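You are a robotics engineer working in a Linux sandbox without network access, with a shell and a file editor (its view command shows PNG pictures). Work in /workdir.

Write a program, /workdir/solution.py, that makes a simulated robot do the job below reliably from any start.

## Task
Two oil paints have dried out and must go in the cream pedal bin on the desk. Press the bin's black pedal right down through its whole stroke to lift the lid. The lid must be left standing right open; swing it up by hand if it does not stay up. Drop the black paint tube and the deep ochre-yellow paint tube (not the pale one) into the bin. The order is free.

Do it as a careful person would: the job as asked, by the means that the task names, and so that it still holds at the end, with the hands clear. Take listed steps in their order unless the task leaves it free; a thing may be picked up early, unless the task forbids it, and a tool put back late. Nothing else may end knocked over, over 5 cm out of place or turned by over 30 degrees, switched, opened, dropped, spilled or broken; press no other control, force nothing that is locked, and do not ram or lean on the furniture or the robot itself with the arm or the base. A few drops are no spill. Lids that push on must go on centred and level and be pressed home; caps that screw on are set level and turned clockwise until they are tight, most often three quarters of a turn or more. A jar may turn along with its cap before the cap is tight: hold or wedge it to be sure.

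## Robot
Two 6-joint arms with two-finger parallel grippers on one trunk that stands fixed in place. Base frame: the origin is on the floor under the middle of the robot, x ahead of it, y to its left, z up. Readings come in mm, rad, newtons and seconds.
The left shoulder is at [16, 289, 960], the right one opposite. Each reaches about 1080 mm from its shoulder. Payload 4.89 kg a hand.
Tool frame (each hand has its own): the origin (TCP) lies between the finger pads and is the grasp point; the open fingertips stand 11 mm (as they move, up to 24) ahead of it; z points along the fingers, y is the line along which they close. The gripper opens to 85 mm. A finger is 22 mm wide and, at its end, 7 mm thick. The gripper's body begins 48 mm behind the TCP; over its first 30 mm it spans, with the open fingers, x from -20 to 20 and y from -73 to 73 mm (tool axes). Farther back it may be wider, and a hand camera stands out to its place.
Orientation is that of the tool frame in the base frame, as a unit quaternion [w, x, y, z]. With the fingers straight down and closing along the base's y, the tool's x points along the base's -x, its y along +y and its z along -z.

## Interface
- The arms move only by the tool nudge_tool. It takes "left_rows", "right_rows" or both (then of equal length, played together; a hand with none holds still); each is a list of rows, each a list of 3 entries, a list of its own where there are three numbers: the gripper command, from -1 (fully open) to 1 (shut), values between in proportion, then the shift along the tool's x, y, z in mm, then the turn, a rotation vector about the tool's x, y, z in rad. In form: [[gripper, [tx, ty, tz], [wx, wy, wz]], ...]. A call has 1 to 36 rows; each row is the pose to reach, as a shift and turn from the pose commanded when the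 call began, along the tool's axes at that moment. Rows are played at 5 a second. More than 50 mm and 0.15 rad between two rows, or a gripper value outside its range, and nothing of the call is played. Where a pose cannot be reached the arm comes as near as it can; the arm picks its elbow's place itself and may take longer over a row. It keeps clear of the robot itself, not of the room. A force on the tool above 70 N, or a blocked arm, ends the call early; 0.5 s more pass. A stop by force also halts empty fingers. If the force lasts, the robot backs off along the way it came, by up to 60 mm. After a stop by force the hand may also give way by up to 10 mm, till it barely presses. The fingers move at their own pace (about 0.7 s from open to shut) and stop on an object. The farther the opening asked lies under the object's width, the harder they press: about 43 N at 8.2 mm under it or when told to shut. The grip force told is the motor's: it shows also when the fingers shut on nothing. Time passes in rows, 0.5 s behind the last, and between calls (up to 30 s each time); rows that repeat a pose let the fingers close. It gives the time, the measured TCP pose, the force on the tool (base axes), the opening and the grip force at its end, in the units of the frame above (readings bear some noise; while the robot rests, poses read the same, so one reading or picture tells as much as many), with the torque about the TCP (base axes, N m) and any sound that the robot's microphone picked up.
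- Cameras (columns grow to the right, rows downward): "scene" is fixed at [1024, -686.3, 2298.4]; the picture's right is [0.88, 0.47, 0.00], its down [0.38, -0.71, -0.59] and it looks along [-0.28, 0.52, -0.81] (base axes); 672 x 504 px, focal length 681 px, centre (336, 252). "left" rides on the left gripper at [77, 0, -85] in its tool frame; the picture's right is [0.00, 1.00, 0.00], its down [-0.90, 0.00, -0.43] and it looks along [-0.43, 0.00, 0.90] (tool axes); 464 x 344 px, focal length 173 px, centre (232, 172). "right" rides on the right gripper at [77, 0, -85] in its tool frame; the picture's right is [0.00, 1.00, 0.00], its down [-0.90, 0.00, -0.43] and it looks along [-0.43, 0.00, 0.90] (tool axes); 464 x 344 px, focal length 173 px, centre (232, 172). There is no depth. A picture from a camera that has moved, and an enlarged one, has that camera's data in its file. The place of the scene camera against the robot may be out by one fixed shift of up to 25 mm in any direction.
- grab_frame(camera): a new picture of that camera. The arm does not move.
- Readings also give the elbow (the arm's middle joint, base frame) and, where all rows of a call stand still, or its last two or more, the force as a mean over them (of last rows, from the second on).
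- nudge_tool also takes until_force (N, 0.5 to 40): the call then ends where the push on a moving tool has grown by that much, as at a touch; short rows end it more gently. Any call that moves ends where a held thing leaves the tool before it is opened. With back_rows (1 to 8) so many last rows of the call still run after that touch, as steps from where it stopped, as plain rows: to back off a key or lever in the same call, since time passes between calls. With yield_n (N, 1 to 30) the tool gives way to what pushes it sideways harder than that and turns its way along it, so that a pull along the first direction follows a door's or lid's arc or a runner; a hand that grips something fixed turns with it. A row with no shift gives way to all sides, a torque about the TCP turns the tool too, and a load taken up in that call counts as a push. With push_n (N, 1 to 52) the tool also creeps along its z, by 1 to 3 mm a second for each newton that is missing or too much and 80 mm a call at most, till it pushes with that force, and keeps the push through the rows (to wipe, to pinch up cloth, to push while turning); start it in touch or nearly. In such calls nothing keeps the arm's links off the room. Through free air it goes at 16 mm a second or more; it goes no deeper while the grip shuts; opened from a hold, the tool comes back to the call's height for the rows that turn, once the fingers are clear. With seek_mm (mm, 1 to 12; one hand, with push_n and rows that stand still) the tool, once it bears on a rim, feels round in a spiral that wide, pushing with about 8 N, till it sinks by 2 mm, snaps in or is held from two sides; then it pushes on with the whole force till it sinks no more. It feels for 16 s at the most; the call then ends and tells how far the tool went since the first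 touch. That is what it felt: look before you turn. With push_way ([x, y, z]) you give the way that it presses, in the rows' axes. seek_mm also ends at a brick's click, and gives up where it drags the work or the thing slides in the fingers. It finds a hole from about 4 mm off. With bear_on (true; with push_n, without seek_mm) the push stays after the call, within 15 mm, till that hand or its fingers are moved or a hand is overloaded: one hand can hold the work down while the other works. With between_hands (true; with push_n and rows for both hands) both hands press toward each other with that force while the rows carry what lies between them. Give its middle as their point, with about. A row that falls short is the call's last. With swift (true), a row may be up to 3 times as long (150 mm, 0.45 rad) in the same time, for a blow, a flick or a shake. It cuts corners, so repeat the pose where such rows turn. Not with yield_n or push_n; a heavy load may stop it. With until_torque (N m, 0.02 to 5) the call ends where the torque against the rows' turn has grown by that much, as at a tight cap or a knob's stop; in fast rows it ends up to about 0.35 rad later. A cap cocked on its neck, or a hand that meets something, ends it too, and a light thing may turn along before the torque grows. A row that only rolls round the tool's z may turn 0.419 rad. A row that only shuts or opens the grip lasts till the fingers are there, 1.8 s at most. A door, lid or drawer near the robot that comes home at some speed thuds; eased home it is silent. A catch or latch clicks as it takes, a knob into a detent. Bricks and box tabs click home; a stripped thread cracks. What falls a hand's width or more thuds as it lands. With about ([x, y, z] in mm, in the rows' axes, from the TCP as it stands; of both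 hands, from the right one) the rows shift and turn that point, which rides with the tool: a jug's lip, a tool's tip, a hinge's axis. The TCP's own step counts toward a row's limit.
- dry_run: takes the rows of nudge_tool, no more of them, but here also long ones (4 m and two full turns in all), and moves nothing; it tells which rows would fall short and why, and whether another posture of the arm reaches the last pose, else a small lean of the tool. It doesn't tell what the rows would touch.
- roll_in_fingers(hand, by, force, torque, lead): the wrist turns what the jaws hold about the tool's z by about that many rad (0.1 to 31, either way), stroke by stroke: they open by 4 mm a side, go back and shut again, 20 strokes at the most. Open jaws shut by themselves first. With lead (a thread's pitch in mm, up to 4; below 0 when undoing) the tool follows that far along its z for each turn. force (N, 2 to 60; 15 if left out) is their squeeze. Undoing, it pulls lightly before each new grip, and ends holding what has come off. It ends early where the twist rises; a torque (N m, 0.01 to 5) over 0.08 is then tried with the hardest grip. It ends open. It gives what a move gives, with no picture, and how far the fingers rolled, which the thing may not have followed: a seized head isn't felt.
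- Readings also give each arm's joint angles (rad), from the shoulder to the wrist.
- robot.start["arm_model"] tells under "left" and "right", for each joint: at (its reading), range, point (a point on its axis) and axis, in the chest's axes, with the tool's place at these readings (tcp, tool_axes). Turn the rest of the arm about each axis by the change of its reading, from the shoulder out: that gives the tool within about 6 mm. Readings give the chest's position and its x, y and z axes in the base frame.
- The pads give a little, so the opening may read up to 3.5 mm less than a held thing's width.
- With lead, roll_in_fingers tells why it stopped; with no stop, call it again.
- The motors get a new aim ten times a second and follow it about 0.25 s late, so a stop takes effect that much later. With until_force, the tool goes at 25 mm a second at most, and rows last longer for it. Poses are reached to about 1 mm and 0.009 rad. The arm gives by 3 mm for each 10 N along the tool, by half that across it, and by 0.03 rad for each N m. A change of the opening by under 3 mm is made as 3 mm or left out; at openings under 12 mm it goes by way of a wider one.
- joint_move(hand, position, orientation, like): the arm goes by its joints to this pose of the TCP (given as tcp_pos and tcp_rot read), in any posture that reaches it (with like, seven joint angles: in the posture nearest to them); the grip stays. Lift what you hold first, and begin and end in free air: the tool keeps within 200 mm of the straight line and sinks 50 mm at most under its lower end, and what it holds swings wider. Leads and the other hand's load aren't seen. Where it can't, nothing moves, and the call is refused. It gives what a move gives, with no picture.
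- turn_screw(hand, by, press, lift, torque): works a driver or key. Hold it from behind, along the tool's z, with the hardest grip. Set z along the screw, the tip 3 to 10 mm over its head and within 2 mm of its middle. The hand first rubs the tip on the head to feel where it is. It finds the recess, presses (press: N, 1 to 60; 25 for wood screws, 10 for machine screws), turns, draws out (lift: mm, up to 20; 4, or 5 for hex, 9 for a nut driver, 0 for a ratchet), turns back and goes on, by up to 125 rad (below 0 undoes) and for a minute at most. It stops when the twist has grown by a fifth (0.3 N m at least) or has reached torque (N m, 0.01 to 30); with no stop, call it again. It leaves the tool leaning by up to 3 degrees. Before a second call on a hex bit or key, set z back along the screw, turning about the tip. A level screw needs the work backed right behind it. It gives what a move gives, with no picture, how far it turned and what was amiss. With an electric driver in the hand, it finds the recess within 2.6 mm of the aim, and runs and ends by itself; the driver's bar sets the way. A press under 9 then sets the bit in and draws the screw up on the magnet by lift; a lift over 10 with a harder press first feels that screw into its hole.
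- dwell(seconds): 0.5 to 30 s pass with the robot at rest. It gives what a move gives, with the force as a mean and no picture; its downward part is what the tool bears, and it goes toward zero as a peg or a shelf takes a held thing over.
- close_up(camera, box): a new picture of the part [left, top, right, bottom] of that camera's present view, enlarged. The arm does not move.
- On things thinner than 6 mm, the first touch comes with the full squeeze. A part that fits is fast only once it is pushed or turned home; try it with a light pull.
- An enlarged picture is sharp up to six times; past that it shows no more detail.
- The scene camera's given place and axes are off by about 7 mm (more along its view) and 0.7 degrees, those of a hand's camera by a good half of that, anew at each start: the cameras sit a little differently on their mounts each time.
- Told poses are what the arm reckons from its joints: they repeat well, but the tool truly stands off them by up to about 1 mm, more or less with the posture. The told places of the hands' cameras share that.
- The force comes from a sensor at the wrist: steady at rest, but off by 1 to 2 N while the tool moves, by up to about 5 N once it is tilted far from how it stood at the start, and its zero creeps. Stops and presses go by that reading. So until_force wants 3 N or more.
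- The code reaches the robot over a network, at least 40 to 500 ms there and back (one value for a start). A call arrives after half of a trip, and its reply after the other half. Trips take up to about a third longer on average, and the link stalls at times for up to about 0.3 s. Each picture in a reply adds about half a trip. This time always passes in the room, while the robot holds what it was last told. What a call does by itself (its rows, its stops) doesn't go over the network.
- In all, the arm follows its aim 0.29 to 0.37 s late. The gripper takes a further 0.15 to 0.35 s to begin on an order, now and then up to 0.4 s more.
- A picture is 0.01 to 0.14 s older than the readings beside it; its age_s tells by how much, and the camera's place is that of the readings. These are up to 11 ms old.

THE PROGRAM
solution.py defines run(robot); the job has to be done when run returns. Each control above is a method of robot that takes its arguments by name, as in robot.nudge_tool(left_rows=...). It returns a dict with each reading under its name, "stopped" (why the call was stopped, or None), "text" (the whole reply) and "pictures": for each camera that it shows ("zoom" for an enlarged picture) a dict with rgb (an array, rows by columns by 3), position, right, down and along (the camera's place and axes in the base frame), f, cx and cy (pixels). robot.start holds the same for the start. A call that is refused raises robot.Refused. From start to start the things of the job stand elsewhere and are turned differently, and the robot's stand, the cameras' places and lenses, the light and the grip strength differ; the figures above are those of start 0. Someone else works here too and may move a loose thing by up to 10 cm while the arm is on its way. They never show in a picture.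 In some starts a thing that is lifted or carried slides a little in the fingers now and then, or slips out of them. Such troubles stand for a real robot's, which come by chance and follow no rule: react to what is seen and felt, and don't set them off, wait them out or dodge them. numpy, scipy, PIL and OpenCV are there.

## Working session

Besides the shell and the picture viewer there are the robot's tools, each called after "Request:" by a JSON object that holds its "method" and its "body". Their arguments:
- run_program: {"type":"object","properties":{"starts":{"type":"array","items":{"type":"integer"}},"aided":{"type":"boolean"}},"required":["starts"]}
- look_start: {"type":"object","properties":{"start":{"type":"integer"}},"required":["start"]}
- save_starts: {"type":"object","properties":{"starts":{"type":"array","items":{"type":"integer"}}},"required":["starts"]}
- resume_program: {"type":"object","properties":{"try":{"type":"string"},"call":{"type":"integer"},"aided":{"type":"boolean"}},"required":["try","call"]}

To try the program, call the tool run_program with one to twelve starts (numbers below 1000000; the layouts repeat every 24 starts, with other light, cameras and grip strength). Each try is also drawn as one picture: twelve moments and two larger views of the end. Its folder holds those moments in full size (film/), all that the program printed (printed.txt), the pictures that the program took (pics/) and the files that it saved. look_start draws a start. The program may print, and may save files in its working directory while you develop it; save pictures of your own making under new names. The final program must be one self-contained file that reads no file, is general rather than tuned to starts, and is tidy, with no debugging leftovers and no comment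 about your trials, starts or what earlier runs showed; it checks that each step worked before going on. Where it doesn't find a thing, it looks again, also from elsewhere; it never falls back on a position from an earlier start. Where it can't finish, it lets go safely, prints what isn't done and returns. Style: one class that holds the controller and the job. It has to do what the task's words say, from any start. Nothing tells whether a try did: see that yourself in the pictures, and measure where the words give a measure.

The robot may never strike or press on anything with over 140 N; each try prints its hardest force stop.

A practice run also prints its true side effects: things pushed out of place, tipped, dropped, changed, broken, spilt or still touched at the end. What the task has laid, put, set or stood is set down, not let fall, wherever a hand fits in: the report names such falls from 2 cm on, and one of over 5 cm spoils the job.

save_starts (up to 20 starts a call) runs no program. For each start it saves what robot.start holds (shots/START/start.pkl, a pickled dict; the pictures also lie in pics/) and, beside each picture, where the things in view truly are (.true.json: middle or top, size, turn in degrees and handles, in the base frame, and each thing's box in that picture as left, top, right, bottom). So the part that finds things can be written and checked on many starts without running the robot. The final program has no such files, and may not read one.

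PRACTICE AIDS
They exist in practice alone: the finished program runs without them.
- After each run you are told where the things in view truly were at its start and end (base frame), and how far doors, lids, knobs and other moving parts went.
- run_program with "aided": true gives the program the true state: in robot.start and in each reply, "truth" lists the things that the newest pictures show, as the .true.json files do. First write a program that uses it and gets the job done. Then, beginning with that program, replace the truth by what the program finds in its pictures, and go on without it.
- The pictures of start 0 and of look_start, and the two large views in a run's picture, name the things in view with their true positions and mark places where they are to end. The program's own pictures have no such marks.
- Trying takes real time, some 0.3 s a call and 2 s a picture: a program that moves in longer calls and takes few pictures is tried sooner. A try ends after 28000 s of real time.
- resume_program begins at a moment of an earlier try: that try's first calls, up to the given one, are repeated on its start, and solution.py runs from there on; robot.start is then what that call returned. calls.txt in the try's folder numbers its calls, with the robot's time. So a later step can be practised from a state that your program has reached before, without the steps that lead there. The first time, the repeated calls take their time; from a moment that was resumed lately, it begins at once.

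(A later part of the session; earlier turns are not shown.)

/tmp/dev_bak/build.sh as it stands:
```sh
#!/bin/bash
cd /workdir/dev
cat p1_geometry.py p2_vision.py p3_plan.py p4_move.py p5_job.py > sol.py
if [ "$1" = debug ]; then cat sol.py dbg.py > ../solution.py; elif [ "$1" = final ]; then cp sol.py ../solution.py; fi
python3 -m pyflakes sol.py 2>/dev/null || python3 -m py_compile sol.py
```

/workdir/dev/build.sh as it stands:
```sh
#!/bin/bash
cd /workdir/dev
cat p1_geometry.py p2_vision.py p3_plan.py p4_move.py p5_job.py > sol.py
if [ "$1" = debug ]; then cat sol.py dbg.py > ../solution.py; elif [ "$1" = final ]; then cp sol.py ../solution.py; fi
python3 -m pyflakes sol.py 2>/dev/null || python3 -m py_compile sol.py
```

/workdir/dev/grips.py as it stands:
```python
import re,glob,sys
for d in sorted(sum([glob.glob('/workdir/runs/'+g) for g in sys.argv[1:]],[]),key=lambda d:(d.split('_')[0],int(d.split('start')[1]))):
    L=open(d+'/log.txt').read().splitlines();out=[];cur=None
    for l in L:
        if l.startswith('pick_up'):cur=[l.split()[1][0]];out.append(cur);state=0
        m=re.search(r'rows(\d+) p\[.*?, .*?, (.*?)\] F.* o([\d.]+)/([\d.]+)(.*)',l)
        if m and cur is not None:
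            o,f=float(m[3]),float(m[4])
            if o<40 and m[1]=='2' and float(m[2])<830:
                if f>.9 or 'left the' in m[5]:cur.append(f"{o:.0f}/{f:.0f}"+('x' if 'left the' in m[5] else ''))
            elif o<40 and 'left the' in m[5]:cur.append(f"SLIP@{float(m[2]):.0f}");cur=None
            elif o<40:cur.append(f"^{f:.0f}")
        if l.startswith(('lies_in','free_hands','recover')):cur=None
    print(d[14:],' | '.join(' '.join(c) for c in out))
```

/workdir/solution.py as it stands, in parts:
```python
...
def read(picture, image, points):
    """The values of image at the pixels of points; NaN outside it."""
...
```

```bash
cd /workdir/dev; ./build.sh final; cd ..; wc -l solution.py; grep -n "truth\|open(\|pickle\|_log\|inject" solution.py; awk 'length>100{print FNR": "$0}' solution.py; python3 dev/grips.py '018_*'; sed -n '/# -* moving/,$p' solution.py
```

```text
1073 solution.py
018_start30 b 30/2 29/10 ^10 ^10 | b 28/6 26/14 ^13 ^13 | o 29/11 ^11 ^11 | o
018_start33 b 30/2 29/11 ^11 ^11 | b 28/10 SLIP@912 | b 28/8 ^9 ^8 | o 30/2 29/10 ^10 SLIP@1032 | o 28/5 26/12 ^12 ^11 ^12
    # ---------------------------------------------------------------- moving

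    def nudge(self, hand, shifts, turns, **options):
        """Plays rows in the tool's axes, and tells whether they ran to their end."""
        grip = 1 - 2 * self.opening[hand] / FULL_OPENING
        rows = [[grip, shift.tolist(), turn.tolist()] for shift, turn in zip(shifts, turns)]
        self.readings = self.robot.nudge_tool(**{hand + "_rows": rows}, **options)
        return not self.readings["stopped"]

    def grip(self, hand, opening):
        if opening != self.opening[hand]:
            self.opening[hand] = opening
            self.nudge(hand, np.zeros((2, 3)), np.zeros((2, 3)))

    def shift(self, hand, way, step, **options):
        """Moves a hand on from its last aim, along way in base axes, by step a row."""
        count = min(int(np.ceil(np.linalg.norm(way) / step)), CALL_ROWS)
        shifts = np.linspace(0, 1, count + 1)[1:, None] * (way @ self.pose(hand)[1])
        return self.nudge(hand, shifts, np.zeros_like(shifts), **options)

    def play(self, hand, postures, pace=1.0, **options):
        """Leads the tool through the poses of these postures, starting and ending gently."""
        tcps, axes, _ = forward(hand, np.vstack([self.joints(hand), postures]))
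        turns = Rotation.from_matrix(axes)
        steps = np.maximum(np.linalg.norm(np.diff(tcps, axis=0), axis=1) / ROW_SHIFT,
                           (turns[:-1].inv() * turns[1:]).magnitude() / ROW_TURN)
        way = np.concatenate([[0], np.cumsum(steps + 1e-6)])
        speeds = np.concatenate([[0.5], np.ones(int(way[-1] / pace)), [0.5]])
        marks = np.minimum(way[-1] * np.cumsum(speeds) / speeds.sum(), way[-1])
        tcps = np.column_stack([np.interp(marks, way, column) for column in tcps.T])
        turns = Slerp(way, turns)(marks)
        while len(tcps):
            tcp, axes = self.pose(hand)
            vectors = (Rotation.from_matrix(axes.T) * turns).as_rotvec()
            fitting = np.cumprod(np.linalg.norm(vectors, axis=1) < CALL_TURN).sum()
            count = np.clip(fitting, 1, CALL_ROWS)
            if not self.nudge(hand, (tcps[:count] - tcp) @ axes, vectors[:count], **options):
                return False
            tcps = tcps[count:]
            turns = turns[count:] if len(tcps) else None
        return True

    def follow(self, hand, postures, pace=1.0):
        """Plays a path through free air, and checks that the hand arrives."""
        arrived = self.play(hand, postures, pace)
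        require(arrived, f"the {hand} arm was stopped ({self.readings['stopped']})")
        miss = np.linalg.norm(self.pose(hand)[0] - forward(hand, postures[-1])[0])
        require(miss < 15, f"the {hand} arm fell short")

    def travel(self, hand, goal, pace=1.0, toll=None):
        if abs(self.joints(hand) - goal).max() > 0.01:
            postures = require(self.route(hand, goal, toll), f"no clear way for the {hand} arm")
            self.follow(hand, postures, pace)

    def park(self, hand):
        if abs(self.joints(hand) - self.rest[hand]).max() > 0.05:
            self.travel(hand, self.rest[hand])

    def begin(self, stroke, opening):
        """Takes the other arm to its rest, and this one to the first pose of a stroke."""
        self.park(OTHER[stroke.hand])
        self.opening[stroke.hand] = opening
        self.travel(stroke.hand, stroke.joints[0])
        return stroke.hand

    # ---------------------------------------------------------------- looking

    def look(self, camera, box=None):
        """A new picture, or a box of it enlarged, with a mask of what the robot hides."""
        if box is None:
            picture = dict(self.robot.grab_frame(camera=camera)["pictures"][camera])
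        else:
            picture = dict(self.robot.close_up(camera=camera, box=box)["pictures"]["zoom"])
        for key in ("position", "right", "down", "along"):
            picture[key] = np.array(picture[key], float)
        picture["hidden"] = np.zeros(picture["rgb"].shape[:2], bool)
        for hand in HANDS:
            balls = np.vstack([self.hand_balls(hand), PALM_BALLS])
            centres, radii = cover(hand, self.joints(hand), balls)
            picture["hidden"] |= ball_mask(picture, centres, radii + (0 if hand == camera else 8))
        return picture

    def view(self, target, *bounds):
        """Points whichever hand does it best at target, and gives that hand, or None."""
        stroke = cheapest(self.plan_view(hand, target, *bounds) for hand in HANDS)
        return stroke and self.begin(stroke, FULL_OPENING)

    def sight_bin(self):
        """Finds the bin roughly: with the scene camera, or else with a hand's from high up."""
        for way in (None, 0.0, 0.7, -0.7):
            camera = "scene" if way is None else self.view(
                800 * heading(way) + 950 * UP, way + np.pi, 0.5, (0.8, 1.1), (650, 800))
            if not camera:
                continue
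            picture = self.look(camera)
            place, fit = locate_bin(picture, free_height=camera == "scene")
            if fit > BIN_SEEN:
                pose, fit = locate_pedal(picture, place, ALL_TURNS, with_tab=self.lid == 0)
                turn = pose.turn if fit > PEDAL_SEEN else bearing(-place)
                self.bin = Bin(place * [1, 1, 0], turn)
                picture["position"] -= place * UP
                self.note_tubes(picture)
                for hand in HANDS:
                    self.rest[hand] = require(self.plan_rest(hand), "no room for an arm").joints[0]
                return
        raise RuntimeError("the bin is not in sight")

    def survey_bin(self):
        """Measures the place and turn of the bin with a hand's camera, and sees if it is open."""
        if self.bin is None:
            self.sight_bin()
        for aside in (0, 0.8, -0.8):
            turn = self.bin.turn + aside
            target = self.bin.place + 60 * heading(turn) + 1000 * UP
            hand = self.view(target, turn, 0.8, (0.65, 0.95), (500, 640))
            if not hand:
                continue
            picture = self.look(hand)
            place, fit = locate_bin(picture, self.bin.place)
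            pose, pedal_fit = locate_pedal(picture, place, ALL_TURNS)
            share = mouth_share(picture, place)
            if fit > BIN_SEEN and pedal_fit > PEDAL_SEEN and np.isfinite(share):
                self.bin, self.lid = pose, LID_OPEN if share > 0.6 else 0.0
                self.lid_swung = self.lid_swung and share > 0.6
                self.note_tubes(picture)
                return
        self.bin = None
        raise RuntimeError("the bin's pedal is not in sight")

    def spot_tubes(self, picture, colour, middle, reach, least):
        """Tubes of a colour that a picture shows on the desk, the likeliest first."""
        picture = dict(picture, hidden=picture["hidden"] | bin_mask(picture, self.bin, self.lid))
        cell, count = (4, 24) if max(reach) > 150 else (2, 48)
        turns = np.linspace(0, 2 * np.pi, count, endpoint=False)
        tubes = locate_tubes(picture, colour, middle, reach, cell, turns)
        return [tube for tube in tubes if tube.score > least]

    def note_tubes(self, picture):
        """Notes where a picture hints at tubes, to look there first."""
        for colour, hints in self.hints.items():
            hints += self.spot_tubes(picture, colour, 700 * X, (450, 900), TUBE_HINTED)

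    def find_tube(self, colour):
        """Seeks a tube with the hands' cameras: where it was glimpsed, then all round the bin."""
        self.note_tubes(self.look("scene"))
        hints, found = self.hints[colour], []
        ahead = bearing(self.bin.place)
        hints += [Tube(self.bin.place + distance * heading(ahead + side * turn), 0, 0)
                  for distance, turn in ((300, 1.4), (520, 1.55), (280, 0.6), (260, 2.6))
                  for side in (1, -1)]
        while hints and not any(tube.score > TUBE_SURE[colour] for tube in found):
            target = np.append(likeliest(hints).place[:2], TUBE_Z)
            hints[:] = [hint for hint in hints if level_distance(hint.place, target) > 70]
            hand = self.view(target, bearing(-target), 1.0, (0.9, 1.45), (420, 540))
            if hand:
                found += self.spot_tubes(self.look(hand), colour, target, (320, 320), TUBE_SEEN)
        return likeliest(found)

    def lies_in_bin(self, colour):
        """Looks down into the bin for a tube."""
        floor = self.bin.place + FLOOR_Z * UP
        hand = require(self.view(floor, bearing(-floor), 3, (1.42, 1.57), (460, 590)),
                       "no hand can look into the bin")
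        picture = self.look(hand)
        require(mouth_share(picture, self.bin.place) > 0.8, "the bin's mouth is not below the hand")
        pixels = project(picture, floor + BIN_RADIUS * heading(ALL_TURNS))
        box = np.clip([pixels.min(0), pixels.max(0)], 0, picture["hidden"].shape[::-1])
        enlarged = self.look(hand, box.astype(int).ravel().tolist())
        return area_in_bin(enlarged, self.bin, colour) > AREA_IN_BIN[colour]

    # ---------------------------------------------------------------- opening the bin

    def choose_hands(self):
        """The strokes for the pedal and for the lid; of the same hand if no pair can reach."""
        presses = [stroke for stroke in map(self.plan_press, HANDS) if stroke]
        require(len(presses) > 0, "the pedal is out of reach")
        pairs = [(press, self.plan_swing(OTHER[press.hand], False, press.joints[[0, -1]]))
                 for press in presses]
        pairs = [pair for pair in pairs if pair[1]] or [(cheapest(presses), self.choose_tab())]
        return min(pairs, key=lambda pair: pair[0].cost + pair[1].cost)

    def choose_tab(self):
        swings = (self.plan_swing(hand, True) for hand in HANDS)
        return require(cheapest(swings), "the lid is out of reach")

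    def press_pedal(self, press):
        """Aims at the pedal from close by, presses it until it meets its stop, and holds it."""
        hand = self.begin(press, 0.0)
        places = self.bin.place + grid(span(60, 3), span(60, 3), [0.0])
        seen, fit = locate_pedal(self.look(hand), places, self.bin.turn)
        require(fit > PEDAL_NEAR and level_distance(seen.place, self.bin.place) < 25,
                "the pedal is not where it was")
        over, top = forward(hand, press.joints[1:3])[0] + seen.place - self.bin.place
        self.bin = seen
        require(self.shift(hand, over - self.pose(hand)[0], 18), "the way to the pedal is blocked")
        self.press, idle = press, self.force(hand)[2]
        self.shift(hand, top - PEDAL_STROKE * UP - self.pose(hand)[0], 4, until_force=35)
        sunk = top[2] - self.pose(hand)[0][2]
        for _ in range(20):
            self.shift(hand, -2.5 * UP, 2.5)
            before, sunk = sunk, top[2] - self.pose(hand)[0][2]
            stalled = sunk > PEDAL_STROKE - 5 and sunk - before < 0.7
            if stalled or sunk > PEDAL_STROKE + 6 or self.force(hand)[2] - idle > 44:
                break
        require(abs(sunk - PEDAL_STROKE) < 6, "the pedal did not go down to its stop")
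        self.lid = max(self.lid, LID_BY_PEDAL)
        self.pedal_pressed = True

    def release_pedal(self, step):
        """Takes the other hand from under the lid, then lets the pedal rise by step a row."""
        press, self.press = self.press, None
        self.park(OTHER[press.hand])
        self.shift(press.hand, (PEDAL_STROKE + 12) * UP, step)
        self.lid = LID_OPEN if self.lid_swung else 0.0
        self.follow(press.hand, press.joints[:1])

    def push_lid(self, swing):
        """Swings the lid up to its stop, from the first pose of the stroke, and leaves it."""
        hand = swing.hand
        tcps, passed = forward(hand, swing.joints)[0], 0
        for _ in range(4):
            self.play(hand, swing.joints[passed + 1:], 0.3, until_force=8)
            passed = np.linalg.norm(tcps - self.pose(hand)[0], axis=1).argmin()
            self.lid_swung = passed >= len(tcps) - 2
            if self.lid_swung:
                break
        self.lid = LID_OPEN
        self.shift(hand, 60 * heading(self.bin.turn), 15)

    def open_bin(self):
        """Lifts the lid with the pedal and swings it on by hand, unless that is seen to be done."""
        self.survey_bin()
        if self.lid_swung:
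            return
        press, swing = self.choose_hands()
        self.press_pedal(press)
        if swing.hand != press.hand:
            swing = self.plan_swing(swing.hand, False, [self.joints(press.hand)])
        if swing and swing.hand != press.hand:
            self.opening[swing.hand] = 0.0
            self.travel(swing.hand, swing.joints[0])
            self.push_lid(swing)
            self.release_pedal(4)
        else:
            self.release_pedal(1.2)
            swing = self.choose_tab()
            self.begin(swing, 0.0)
            self.push_lid(swing)
        self.survey_bin()
        require(self.lid_swung, "the lid does not stand right open")

    # ---------------------------------------------------------------- the tubes

    def holds(self, hand):
        return self.readings[hand + "_finger_force"] > 3 and self.readings[hand + "_opening"] > 8

    def squeeze(self, hand):
        """Shuts the fingers bit by bit until they hold a tube, which a hard grip would crush."""
        for opening in np.arange(TUBE_WIDTH + 1, 8, -3.1):
            self.grip(hand, opening)
            if self.readings[hand + "_finger_force"] > TUBE_SQUEEZE:
                return True
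        return False

    def let_go(self):
        hand, self.grasp = self.grasp.hand, None
        self.load[hand] = NO_BALLS
        self.grip(hand, TUBE_OPENING)

    def choose_grasp(self, tube):
        """The best grasp of a tube among those from which the hand can take it to the bin."""
        options = []
        for grasp in filter(None, (self.plan_grasp(hand, tube) for hand in HANDS)):
            load = tube_balls(tube, *forward(grasp.hand, grasp.joints[-1])[:2])
            drop = self.plan_drop(grasp.hand, load, grasp.joints[0])
            if drop:
                options.append(grasp._replace(cost=grasp.cost + drop.cost / 2))
        return require(cheapest(options), "the tube is out of reach")

    def pick_up(self, colour):
        """Finds a tube, looks again from just above it, grips it and lifts it."""
        tube = require(self.find_tube(colour), f"the {colour} tube is not in sight")
        for _ in range(4):
            hand = self.begin(self.choose_grasp(tube), TUBE_OPENING)
            tubes = self.spot_tubes(self.look(hand), colour, tube.place, (130, 130), TUBE_SEEN)
            before, tube = tube, require(likeliest(tubes), f"the {colour} tube is lost from sight")
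            if level_distance(tube.place, before.place) < 25:
                break
        self.hints[colour].append(tube._replace(score=1))
        grasp = require(self.plan_grasp(hand, tube), "the tube is out of reach")
        self.travel(hand, grasp.joints[1])
        self.play(hand, grasp.joints[2:], 0.15, until_force=6)
        short = self.pose(hand)[0][2] - forward(hand, grasp.joints[2])[0][2]
        require(short < 9, f"the fingers met something beside the {colour} tube")
        self.load[hand], self.grasp = tube_balls(tube, *self.pose(hand)), grasp
        require(self.squeeze(hand), f"the fingers missed the {colour} tube")
        self.follow(hand, grasp.joints[1::-1], 0.5)

    def drop_in(self):
        """Carries the held tube to the bin, keeping it over the desk, and lets it fall in."""
        hand = self.grasp.hand
        start = self.pose(hand)[0]
        across = heading(bearing(self.bin.place - start) + np.pi / 2)
        drop = require(self.plan_drop(hand, self.load[hand]), "the bin's mouth is out of reach")
        self.travel(hand, drop.joints[0], 0.7, lambda tcps: ((tcps - start) @ across / 80) ** 2)
        require(self.holds(hand), "the tube has slipped from the fingers")
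        require(not mouth_share(self.look(hand), self.bin.place) < 0.8,
                "the bin's mouth is not below the tube")
        self.let_go()

    def discard(self, colour):
        """Gets a tube into the bin, unless it has already fallen in."""
        if not (colour in self.carried and self.lies_in_bin(colour)):
            self.pick_up(colour)
            self.carried.add(colour)
            self.drop_in()
            require(self.lies_in_bin(colour), f"the {colour} tube is not seen in the bin")
        del self.hints[colour]

    # ---------------------------------------------------------------- the whole job

    def free_hands(self):
        """Lays a held tube back on the desk, and raises a hand from the desk or the pedal."""
        if self.press:
            self.release_pedal(1.2)
        if self.grasp and self.holds(self.grasp.hand):
            hand, joints = self.grasp.hand, self.grasp.joints
            if self.pose(hand)[0][2] > DESK_Z + 60:
                self.travel(hand, joints[1], 0.7)
            self.play(hand, joints[2:], 0.15, until_force=4)
        if self.grasp:
            self.let_go()
        for hand in HANDS:
            tcp, axes = self.pose(hand)
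            if tcp[2] < DESK_Z + 110:
                self.shift(hand, 60 * UP - 20 * axes[:, 2], 3)

    def withdraw(self):
        for hand in HANDS:
            self.park(hand)

    def attempt(self, step, *arguments):
        """Tries a step several times, each time with free hands, and tells whether it worked."""
        for _ in range(ATTEMPTS):
            try:
                if self.troubled:
                    self.free_hands()
                    if step == self.discard:
                        self.open_bin()
                step(*arguments)
                self.troubled = False
                return True
            except (RuntimeError, self.robot.Refused) as trouble:
                print(f"Trouble: {trouble}.")
                self.troubled = True
        return False

    def run(self):
        lid_open = self.attempt(self.open_bin)
        if lid_open:
            for colour in COLOURS:
                self.attempt(self.discard, colour)
            lid_open = self.attempt(self.open_bin)
        clear = self.attempt(self.withdraw)
        checks = {"the pedal is not pressed down": self.pedal_pressed,
                  "the lid is not seen to stand open": lid_open,
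                  "the black tube is not seen in the bin": "black" not in self.hints,
                  "the ochre tube is not seen in the bin": "ochre" not in self.hints,
                  "the hands are not drawn back": clear}
        undone = [text for text, done in checks.items() if not done]
        print("Not done: " + "; ".join(undone) + "." if undone else "The job is done.")


def run(robot):
    PaintDisposal(robot).run()
```

```bash
cd /workdir && wc -l solution.py && python -c "import ast;ast.parse(open('solution.py').read());print('ok')" && grep -n "truth\|open(\|pickle\|debug" solution.py | head; ls runs | tail -5
```

```text
1073 solution.py
ok
016_start23
017_start24
017_start30
018_start30
018_start33
```

Request:
{"method": "run_program", "body": {"starts": [1000,1001,1002,1003,1004,1005,1006,1007,1008,1009,1010,1011]}}

```text
start 1000: the program ran to its end; ended at 145 s after 60 calls; force stops 0; side effects: none; picture: runs/019_start1000/film.png
truly, at the start (base frame, mm): rag bin pedal middle [608.0, 135.0, 819.0], turned to -0.0 degrees (shut 0.0, open 6.0); rag bin lid middle [742.0, 70.0, 1143.0], turned to -0.0 degrees (shut 0.0, open 94.0); oil paint tube middle [886.0, 462.0, 792.0], turned 77.0 degrees; rag bin middle [743.0, 70.0, 952.0], turned -115.0 degrees; oil paint tube middle [823.0, -166.0, 792.0], turned 159.0 degrees
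truly, at the end (base frame, mm): rag bin pedal middle [608.0, 135.0, 819.0], turned to -0.0 degrees (shut 0.0, open 6.0); rag bin lid middle [877.0, 6.0, 1254.0], turned to 94.0 degrees (shut 0.0, open 94.0); oil paint tube middle [728.0, 45.0, 816.0], turned 27.0 degrees; rag bin middle [743.0, 70.0, 952.0], turned -116.0 degrees; oil paint tube middle [806.0, 92.0, 810.0], turned 139.0 degrees
truly, parts that move: rag bin pedal turns from 0 (shut) to 6 (open) degrees: -0 at the start, -0 to 6.5 on the way, -0 at the end; rag bin lid turns from 0 (shut) to 94 (open) degrees: -0 at the start, -0 to 94 on the way, 94 at the end; desk first upper drawer slides from 0 (shut) to 336 (open) mm: 0 at the start, 0 to 0 on the way, 0 at the end; desk first lower drawer slides from 0 (shut) to 336 (open) mm: 0 at the start, 0 to 0 on the way, 0 at the end; sharpener shavings tray slides from 0 (shut) to 50 (open) mm: 0 at the start, 0 to 0 on the way, 0 at the end; table easel drawer slides from 0 (shut) to 120 (open) mm: 110 at the start, 110 to 110 on the way, 110 at the end
The job is done.

start 1001: the program ran to its end; ended at 144 s after 61 calls; force stops 0; side effects: none; picture: runs/019_start1001/film.png
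truly, at the start (base frame, mm): rag bin pedal middle [727.0, 282.0, 819.0], turned to -0.0 degrees (shut 0.0, open 6.0); rag bin lid middle [818.0, 164.0, 1143.0], turned to -0.0 degrees (shut 0.0, open 94.0); oil paint tube middle [796.0, 431.0, 792.0], turned -85.0 degrees; rag bin middle [819.0, 163.0, 952.0], turned -142.0 degrees; oil paint tube middle [815.0, -206.0, 792.0], turned 107.0 degrees
truly, at the end (base frame, mm): rag bin pedal middle [727.0, 282.0, 819.0], turned to -0.0 degrees (shut 0.0, open 6.0); rag bin lid middle [910.0, 46.0, 1254.0], turned to 94.0 degrees (shut 0.0, open 94.0); oil paint tube middle [870.0, 221.0, 810.0], turned -44.0 degrees; rag bin middle [819.0, 163.0, 952.0], turned -142.0 degrees; oil paint tube middle [811.0, 159.0, 810.0], turned 114.0 degrees
truly, parts that move: rag bin pedal turns from 0 (shut) to 6 (open) degrees: -0 at the start, -0 to 6.5 on the way, -0 at the end; rag bin lid turns from 0 (shut) to 94 (open) degrees: -0 at the start, -0 to 94 on the way, 94 at the end; desk first upper drawer slides from 0 (shut) to 336 (open) mm: 0 at the start, 0 to 0 on the way, 0 at the end; desk first lower drawer slides from 0 (shut) to 336 (open) mm: 0 at the start, 0 to 0 on the way, 0 at the end; desk second upper drawer slides from 0 (shut) to 336 (open) mm: 0 at the start, 0 to 0 on the way, 0 at the end; desk second lower drawer slides from 0 (shut) to 336 (open) mm: 0 at the start, 0 to 0 on the way, 0 at the end; table easel drawer slides from 0 (shut) to 120 (open) mm: 110 at the start, 110 to 110 on the way, 110 at the end
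The job is done.

start 1002: the program ran to its end; ended at 245 s after 92 calls; force stops 0; side effects: none; picture: runs/019_start1002/film.png
truly, at the start (base frame, mm): rag bin pedal middle [852.0, 26.0, 819.0], turned to -0.0 degrees (shut 0.0, open 6.0); rag bin lid middle [878.0, 173.0, 1143.0], turned to -0.0 degrees (shut 0.0, open 94.0); oil paint tube middle [757.0, 457.0, 792.0], turned 65.0 degrees; rag bin middle [878.0, 174.0, 952.0], turned -10.0 degrees; oil paint tube middle [1038.0, -197.0, 792.0], turned -121.0 degrees
truly, at the end (base frame, mm): rag bin pedal middle [852.0, 26.0, 819.0], turned to -0.0 degrees (shut 0.0, open 6.0); rag bin lid middle [904.0, 320.0, 1254.0], turned to 94.0 degrees (shut 0.0, open 94.0); oil paint tube middle [882.0, 179.0, 816.0], turned -9.0 degrees; rag bin middle [878.0, 174.0, 952.0], turned -10.0 degrees; oil paint tube middle [905.0, 208.0, 826.0], turned -124.0 degrees
truly, parts that move: rag bin pedal turns from 0 (shut) to 6 (open) degrees: -0 at the start, -0 to 6.5 on the way, -0 at the end; rag bin lid turns from 0 (shut) to 94 (open) degrees: -0 at the start, -0 to 94 on the way, 94 at the end; desk first upper drawer slides from 0 (shut) to 336 (open) mm: 0 at the start, 0 to 0 on the way, 0 at the end; desk first lower drawer slides from 0 (shut) to 336 (open) mm: 0 at the start, 0 to 0 on the way, 0 at the end; table easel drawer slides from 0 (shut) to 120 (open) mm: 110 at the start, 110 to 110 on the way, 110 at the end
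Trouble: the fingers missed the ochre tube.
The job is done.

start 1003: the program ran to its end; ended at 145 s after 62 calls; force stops 0; side effects: none; picture: runs/019_start1003/film.png
truly, at the start (base frame, mm): rag bin pedal middle [696.0, 143.0, 819.0], turned to -0.0 degrees (shut 0.0, open 6.0); rag bin lid middle [799.0, 36.0, 1143.0], turned to -0.0 degrees (shut 0.0, open 94.0); oil paint tube middle [905.0, 406.0, 792.0], turned -147.0 degrees; rag bin middle [800.0, 35.0, 952.0], turned -136.0 degrees; oil paint tube middle [826.0, -414.0, 792.0], turned 171.0 degrees
truly, at the end (base frame, mm): rag bin pedal middle [696.0, 143.0, 819.0], turned to -0.0 degrees (shut 0.0, open 6.0); rag bin lid middle [903.0, -71.0, 1254.0], turned to 94.0 degrees (shut 0.0, open 94.0); oil paint tube middle [818.0, -35.0, 816.0], turned 169.0 degrees; rag bin middle [800.0, 35.0, 952.0], turned -136.0 degrees; oil paint tube middle [789.0, 77.0, 816.0], turned 13.0 degrees
truly, parts that move: rag bin pedal turns from 0 (shut) to 6 (open) degrees: -0 at the start, -0 to 6.5 on the way, -0 at the end; rag bin lid turns from 0 (shut) to 94 (open) degrees: -0 at the start, -0 to 94 on the way, 94 at the end; desk first upper drawer slides from 0 (shut) to 336 (open) mm: 0 at the start, 0 to 0 on the way, 0 at the end; desk first lower drawer slides from 0 (shut) to 336 (open) mm: 0 at the start, 0 to 0 on the way, 0 at the end; sharpener shavings tray slides from 0 (shut) to 50 (open) mm: 0 at the start, 0 to 0 on the way, 0 at the end; desk second upper drawer slides from 0 (shut) to 336 (open) mm: 0 at the start, 0 to 0 on the way, 0 at the end; desk second lower drawer slides from 0 (shut) to 336 (open) mm: 0 at the start, 0 to 0 on the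 way, 0 at the end; table easel drawer slides from 0 (shut) to 120 (open) mm: 110 at the start, 110 to 110 on the way, 110 at the end
The job is done.

start 1004: the program ran to its end; ended at 152 s after 60 calls; force stops 0; side effects: none; picture: runs/019_start1004/film.png
truly, at the start (base frame, mm): rag bin pedal middle [668.0, -13.0, 819.0], turned to -0.0 degrees (shut 0.0, open 6.0); rag bin lid middle [802.0, -78.0, 1143.0], turned to -0.0 degrees (shut 0.0, open 94.0); oil paint tube middle [783.0, 247.0, 792.0], turned 91.0 degrees; rag bin middle [803.0, -78.0, 952.0], turned -116.0 degrees; oil paint tube middle [911.0, -313.0, 792.0], turned -10.0 degrees
truly, at the end (base frame, mm): rag bin pedal middle [668.0, -14.0, 819.0], turned to -0.0 degrees (shut 0.0, open 6.0); rag bin lid middle [937.0, -143.0, 1254.0], turned to 94.0 degrees (shut 0.0, open 94.0); oil paint tube middle [775.0, -133.0, 810.0], turned -176.0 degrees; rag bin middle [803.0, -79.0, 952.0], turned -116.0 degrees; oil paint tube middle [797.0, -54.0, 816.0], turned -29.0 degrees
truly, parts that move: rag bin pedal turns from 0 (shut) to 6 (open) degrees: -0 at the start, -0 to 6.5 on the way, -0 at the end; rag bin lid turns from 0 (shut) to 94 (open) degrees: -0 at the start, -0 to 94 on the way, 94 at the end; desk first upper drawer slides from 0 (shut) to 336 (open) mm: 0 at the start, 0 to 0 on the way, 0 at the end; desk first lower drawer slides from 0 (shut) to 336 (open) mm: 0 at the start, 0 to 0 on the way, 0 at the end; table easel drawer slides from 0 (shut) to 120 (open) mm: 110 at the start, 110 to 110 on the way, 110 at the end
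The job is done.

start 1005: the program ran to its end; ended at 157 s after 62 calls; force stops 0; side effects: none; picture: runs/019_start1005/film.png
truly, at the start (base frame, mm): rag bin pedal middle [795.0, 144.0, 819.0], turned to -0.0 degrees (shut 0.0, open 6.0); rag bin lid middle [933.0, 87.0, 1143.0], turned to -0.0 degrees (shut 0.0, open 94.0); oil paint tube middle [767.0, 333.0, 792.0], turned 12.0 degrees; rag bin middle [934.0, 87.0, 952.0], turned -112.0 degrees; oil paint tube middle [892.0, -218.0, 792.0], turned 160.0 degrees
truly, at the end (base frame, mm): rag bin pedal middle [796.0, 142.0, 819.0], turned to -0.0 degrees (shut 0.0, open 6.0); rag bin lid middle [1073.0, 32.0, 1254.0], turned to 94.0 degrees (shut 0.0, open 94.0); oil paint tube middle [986.0, 64.0, 810.0], turned -5.0 degrees; rag bin middle [935.0, 87.0, 952.0], turned -112.0 degrees; oil paint tube middle [941.0, 152.0, 817.0], turned 19.0 degrees
truly, parts that move: rag bin pedal turns from 0 (shut) to 6 (open) degrees: -0 at the start, -0 to 6.5 on the way, -0 at the end; rag bin lid turns from 0 (shut) to 94 (open) degrees: -0 at the start, -0 to 94 on the way, 94 at the end; desk first upper drawer slides from 0 (shut) to 336 (open) mm: 0 at the start, 0 to 0 on the way, 0 at the end; desk first lower drawer slides from 0 (shut) to 336 (open) mm: 0 at the start, 0 to 0 on the way, 0 at the end; desk second upper drawer slides from 0 (shut) to 336 (open) mm: 0 at the start, 0 to 0 on the way, 0 at the end; desk second lower drawer slides from 0 (shut) to 336 (open) mm: 0 at the start, 0 to 0 on the way, 0 at the end; table easel drawer slides from 0 (shut) to 120 (open) mm: 110 at the start, 110 to 110 on the way, 110 at the end
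The job is done.

start 1006: the program ran to its end; ended at 150 s after 62 calls; force stops 0; side effects: none; picture: runs/019_start1006/film.png
truly, at the start (base frame, mm): rag bin pedal middle [796.0, 115.0, 819.0], turned to -0.0 degrees (shut 0.0, open 6.0); rag bin lid middle [876.0, -10.0, 1143.0], turned to -0.0 degrees (shut 0.0, open 94.0); oil paint tube middle [771.0, 321.0, 792.0], turned -134.0 degrees; rag bin middle [877.0, -11.0, 952.0], turned -147.0 degrees; oil paint tube middle [929.0, -346.0, 792.0], turned -115.0 degrees
truly, at the end (base frame, mm): rag bin pedal middle [796.0, 115.0, 819.0], turned to -0.0 degrees (shut 0.0, open 6.0); rag bin lid middle [957.0, -136.0, 1254.0], turned to 94.0 degrees (shut 0.0, open 94.0); oil paint tube middle [870.0, -27.0, 816.0], turned -22.0 degrees; rag bin middle [877.0, -12.0, 952.0], turned -147.0 degrees; oil paint tube middle [907.0, -84.0, 816.0], turned -157.0 degrees
truly, parts that move: rag bin pedal turns from 0 (shut) to 6 (open) degrees: -0 at the start, -0 to 6.5 on the way, -0 at the end; rag bin lid turns from 0 (shut) to 94 (open) degrees: -0 at the start, -0 to 94 on the way, 94 at the end; desk first upper drawer slides from 0 (shut) to 336 (open) mm: 0 at the start, 0 to 0 on the way, 0 at the end; desk first lower drawer slides from 0 (shut) to 336 (open) mm: 0 at the start, 0 to 0 on the way, 0 at the end; table easel drawer slides from 0 (shut) to 120 (open) mm: 110 at the start, 110 to 110 on the way, 110 at the end; desk second upper drawer slides from 0 (shut) to 336 (open) mm: 0 at the start, 0 to 0 on the way, 0 at the end; desk second lower drawer slides from 0 (shut) to 336 (open) mm: 0 at the start, 0 to 0 on the way, 0 at the end
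The job is done.

start 1007: the program ran to its end; ended at 148 s after 62 calls; force stops 0; side effects: none; picture: runs/019_start1007/film.png
truly, at the start (base frame, mm): rag bin pedal middle [821.0, -206.0, 819.0], turned to -0.0 degrees (shut 0.0, open 6.0); rag bin lid middle [938.0, -114.0, 1143.0], turned to -0.0 degrees (shut 0.0, open 94.0); oil paint tube middle [837.0, 272.0, 792.0], turned -151.0 degrees; rag bin middle [939.0, -113.0, 952.0], turned -52.0 degrees; oil paint tube middle [992.0, -360.0, 792.0], turned -176.0 degrees
truly, at the end (base frame, mm): rag bin pedal middle [821.0, -206.0, 819.0], turned to -0.0 degrees (shut 0.0, open 6.0); rag bin lid middle [1055.0, -21.0, 1254.0], turned to 94.0 degrees (shut 0.0, open 94.0); oil paint tube middle [969.0, -155.0, 816.0], turned 130.0 degrees; rag bin middle [939.0, -113.0, 952.0], turned -52.0 degrees; oil paint tube middle [988.0, -105.0, 819.0], turned 177.0 degrees
truly, parts that move: rag bin pedal turns from 0 (shut) to 6 (open) degrees: -0 at the start, -0 to 6.5 on the way, -0 at the end; rag bin lid turns from 0 (shut) to 94 (open) degrees: -0 at the start, -0 to 94 on the way, 94 at the end; desk second upper drawer slides from 0 (shut) to 336 (open) mm: 0 at the start, 0 to 0 on the way, 0 at the end; desk first upper drawer slides from 0 (shut) to 336 (open) mm: 0 at the start, 0 to 0 on the way, 0 at the end; desk second lower drawer slides from 0 (shut) to 336 (open) mm: 0 at the start, 0 to 0 on the way, 0 at the end; desk first lower drawer slides from 0 (shut) to 336 (open) mm: 0 at the start, 0 to 0 on the way, 0 at the end; table easel drawer slides from 0 (shut) to 120 (open) mm: 110 at the start, 110 to 110 on the way, 110 at the end
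The job is done.

start 1008: the program ran to its end; ended at 215 s after 88 calls; force stops 0; side effects: none; picture: runs/019_start1008/film.png
truly, at the start (base frame, mm): rag bin pedal middle [660.0, 50.0, 819.0], turned to -0.0 degrees (shut 0.0, open 6.0); rag bin lid middle [809.0, 50.0, 1143.0], turned to -0.0 degrees (shut 0.0, open 94.0); oil paint tube middle [1004.0, 254.0, 792.0], turned 88.0 degrees; rag bin middle [810.0, 50.0, 952.0], turned -90.0 degrees; oil paint tube middle [843.0, -187.0, 792.0], turned -162.0 degrees
truly, at the end (base frame, mm): rag bin pedal middle [660.0, 50.0, 819.0], turned to -0.0 degrees (shut 0.0, open 6.0); rag bin lid middle [958.0, 50.0, 1254.0], turned to 94.0 degrees (shut 0.0, open 94.0); oil paint tube middle [836.0, 66.0, 816.0], turned 161.0 degrees; rag bin middle [810.0, 50.0, 952.0], turned -90.0 degrees; oil paint tube middle [749.0, 79.0, 810.0], turned -77.0 degrees
truly, parts that move: rag bin pedal turns from 0 (shut) to 6 (open) degrees: -0 at the start, -0 to 6.5 on the way, -0 at the end; rag bin lid turns from 0 (shut) to 94 (open) degrees: -0 at the start, -0 to 94 on the way, 94 at the end; desk first upper drawer slides from 0 (shut) to 336 (open) mm: 0 at the start, 0 to 0 on the way, 0 at the end; desk first lower drawer slides from 0 (shut) to 336 (open) mm: 0 at the start, 0 to 0 on the way, 0 at the end; desk second upper drawer slides from 0 (shut) to 336 (open) mm: 0 at the start, 0 to 0 on the way, 0 at the end; desk second lower drawer slides from 0 (shut) to 336 (open) mm: 0 at the start, 0 to 0 on the way, 0 at the end; table easel drawer slides from 0 (shut) to 120 (open) mm: 110 at the start, 110 to 110 on the way, 110 at the end
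Trouble: the right arm was stopped (stopped in row 8 (right hand): the held thing left the tool; the commanded pose is now the measured one).
The job is done.

start 1009: the program ran to its end; ended at 154 s after 64 calls; force stops 0; side effects: none; picture: runs/019_start1009/film.png
truly, at the start (base frame, mm): rag bin pedal middle [662.0, 24.0, 819.0], turned to -0.0 degrees (shut 0.0, open 6.0); rag bin lid middle [781.0, 113.0, 1143.0], turned to -0.0 degrees (shut 0.0, open 94.0); oil paint tube middle [906.0, 434.0, 792.0], turned -176.0 degrees; rag bin middle [782.0, 114.0, 952.0], turned -53.0 degrees; oil paint tube middle [897.0, -190.0, 792.0], turned 83.0 degrees
truly, at the end (base frame, mm): rag bin pedal middle [662.0, 25.0, 819.0], turned to -0.0 degrees (shut 0.0, open 6.0); rag bin lid middle [901.0, 203.0, 1254.0], turned to 94.0 degrees (shut 0.0, open 94.0); oil paint tube middle [845.0, 124.0, 810.0], turned 137.0 degrees; rag bin middle [782.0, 115.0, 952.0], turned -53.0 degrees; oil paint tube middle [778.0, 150.0, 816.0], turned 89.0 degrees
truly, parts that move: rag bin pedal turns from 0 (shut) to 6 (open) degrees: -0 at the start, -0 to 6.5 on the way, -0 at the end; rag bin lid turns from 0 (shut) to 94 (open) degrees: -0 at the start, -0 to 94 on the way, 94 at the end; desk first upper drawer slides from 0 (shut) to 336 (open) mm: 0 at the start, 0 to 0 on the way, 0 at the end; desk first lower drawer slides from 0 (shut) to 336 (open) mm: 0 at the start, 0 to 0 on the way, 0 at the end; table easel drawer slides from 0 (shut) to 120 (open) mm: 110 at the start, 110 to 110 on the way, 110 at the end; desk second upper drawer slides from 0 (shut) to 336 (open) mm: 0 at the start, 0 to 0 on the way, 0 at the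 end; desk second lower drawer slides from 0 (shut) to 336 (open) mm: 0 at the start, 0 to 0 on the way, 0 at the end
The job is done.

start 1010: the program ran to its end; ended at 148 s after 59 calls; force stops 0; side effects: none; picture: runs/019_start1010/film.png
truly, at the start (base frame, mm): rag bin pedal middle [631.0, 120.0, 819.0], turned to -0.0 degrees (shut 0.0, open 6.0); rag bin lid middle [780.0, 116.0, 1143.0], turned to -0.0 degrees (shut 0.0, open 94.0); oil paint tube middle [718.0, 392.0, 792.0], turned -55.0 degrees; rag bin middle [781.0, 116.0, 952.0], turned -92.0 degrees; oil paint tube middle [994.0, -197.0, 792.0], turned -131.0 degrees
truly, at the end (base frame, mm): rag bin pedal middle [631.0, 119.0, 819.0], turned to -0.0 degrees (shut 0.0, open 6.0); rag bin lid middle [929.0, 112.0, 1254.0], turned to 94.0 degrees (shut 0.0, open 94.0); oil paint tube middle [833.0, 171.0, 816.0], turned -62.0 degrees; rag bin middle [781.0, 116.0, 952.0], turned -91.0 degrees; oil paint tube middle [768.0, 108.0, 816.0], turned -95.0 degrees
truly, parts that move: rag bin pedal turns from 0 (shut) to 6 (open) degrees: -0 at the start, -0 to 6.5 on the way, -0 at the end; rag bin lid turns from 0 (shut) to 94 (open) degrees: -0 at the start, -0 to 94 on the way, 94 at the end; desk first upper drawer slides from 0 (shut) to 336 (open) mm: 0 at the start, 0 to 0 on the way, 0 at the end; desk first lower drawer slides from 0 (shut) to 336 (open) mm: 0 at the start, 0 to 0 on the way, 0 at the end; table easel drawer slides from 0 (shut) to 120 (open) mm: 110 at the start, 110 to 110 on the way, 110 at the end
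The job is done.

start 1011: the program ran to its end; ended at 156 s after 64 calls; force stops 0; side effects: none; picture: runs/019_start1011/film.png
truly, at the start (base frame, mm): rag bin pedal middle [661.0, 28.0, 819.0], turned to -0.0 degrees (shut 0.0, open 6.0); rag bin lid middle [808.0, 4.0, 1143.0], turned to -0.0 degrees (shut 0.0, open 94.0); oil paint tube middle [746.0, 213.0, 792.0], turned 161.0 degrees; rag bin middle [809.0, 4.0, 952.0], turned -100.0 degrees; oil paint tube middle [980.0, -235.0, 792.0], turned 171.0 degrees
truly, at the end (base frame, mm): rag bin pedal middle [661.0, 29.0, 819.0], turned to -0.0 degrees (shut 0.0, open 6.0); rag bin lid middle [955.0, -21.0, 1254.0], turned to 94.0 degrees (shut 0.0, open 94.0); oil paint tube middle [789.0, -1.0, 816.0], turned 158.0 degrees; rag bin middle [809.0, 4.0, 952.0], turned -100.0 degrees; oil paint tube middle [787.0, 70.0, 810.0], turned -163.0 degrees
truly, parts that move: rag bin pedal turns from 0 (shut) to 6 (open) degrees: -0 at the start, -0 to 6.5 on the way, -0 at the end; rag bin lid turns from 0 (shut) to 94 (open) degrees: -0 at the start, -0 to 94 on the way, 94 at the end; desk first upper drawer slides from 0 (shut) to 336 (open) mm: 0 at the start, 0 to 0 on the way, 0 at the end; desk first lower drawer slides from 0 (shut) to 336 (open) mm: 0 at the start, 0 to 0 on the way, 0 at the end; desk second upper drawer slides from 0 (shut) to 336 (open) mm: 0 at the start, 0 to 0 on the way, 0 at the end; table easel drawer slides from 0 (shut) to 120 (open) mm: 110 at the start, 110 to 110 on the way, 110 at the end
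The job is done.
```

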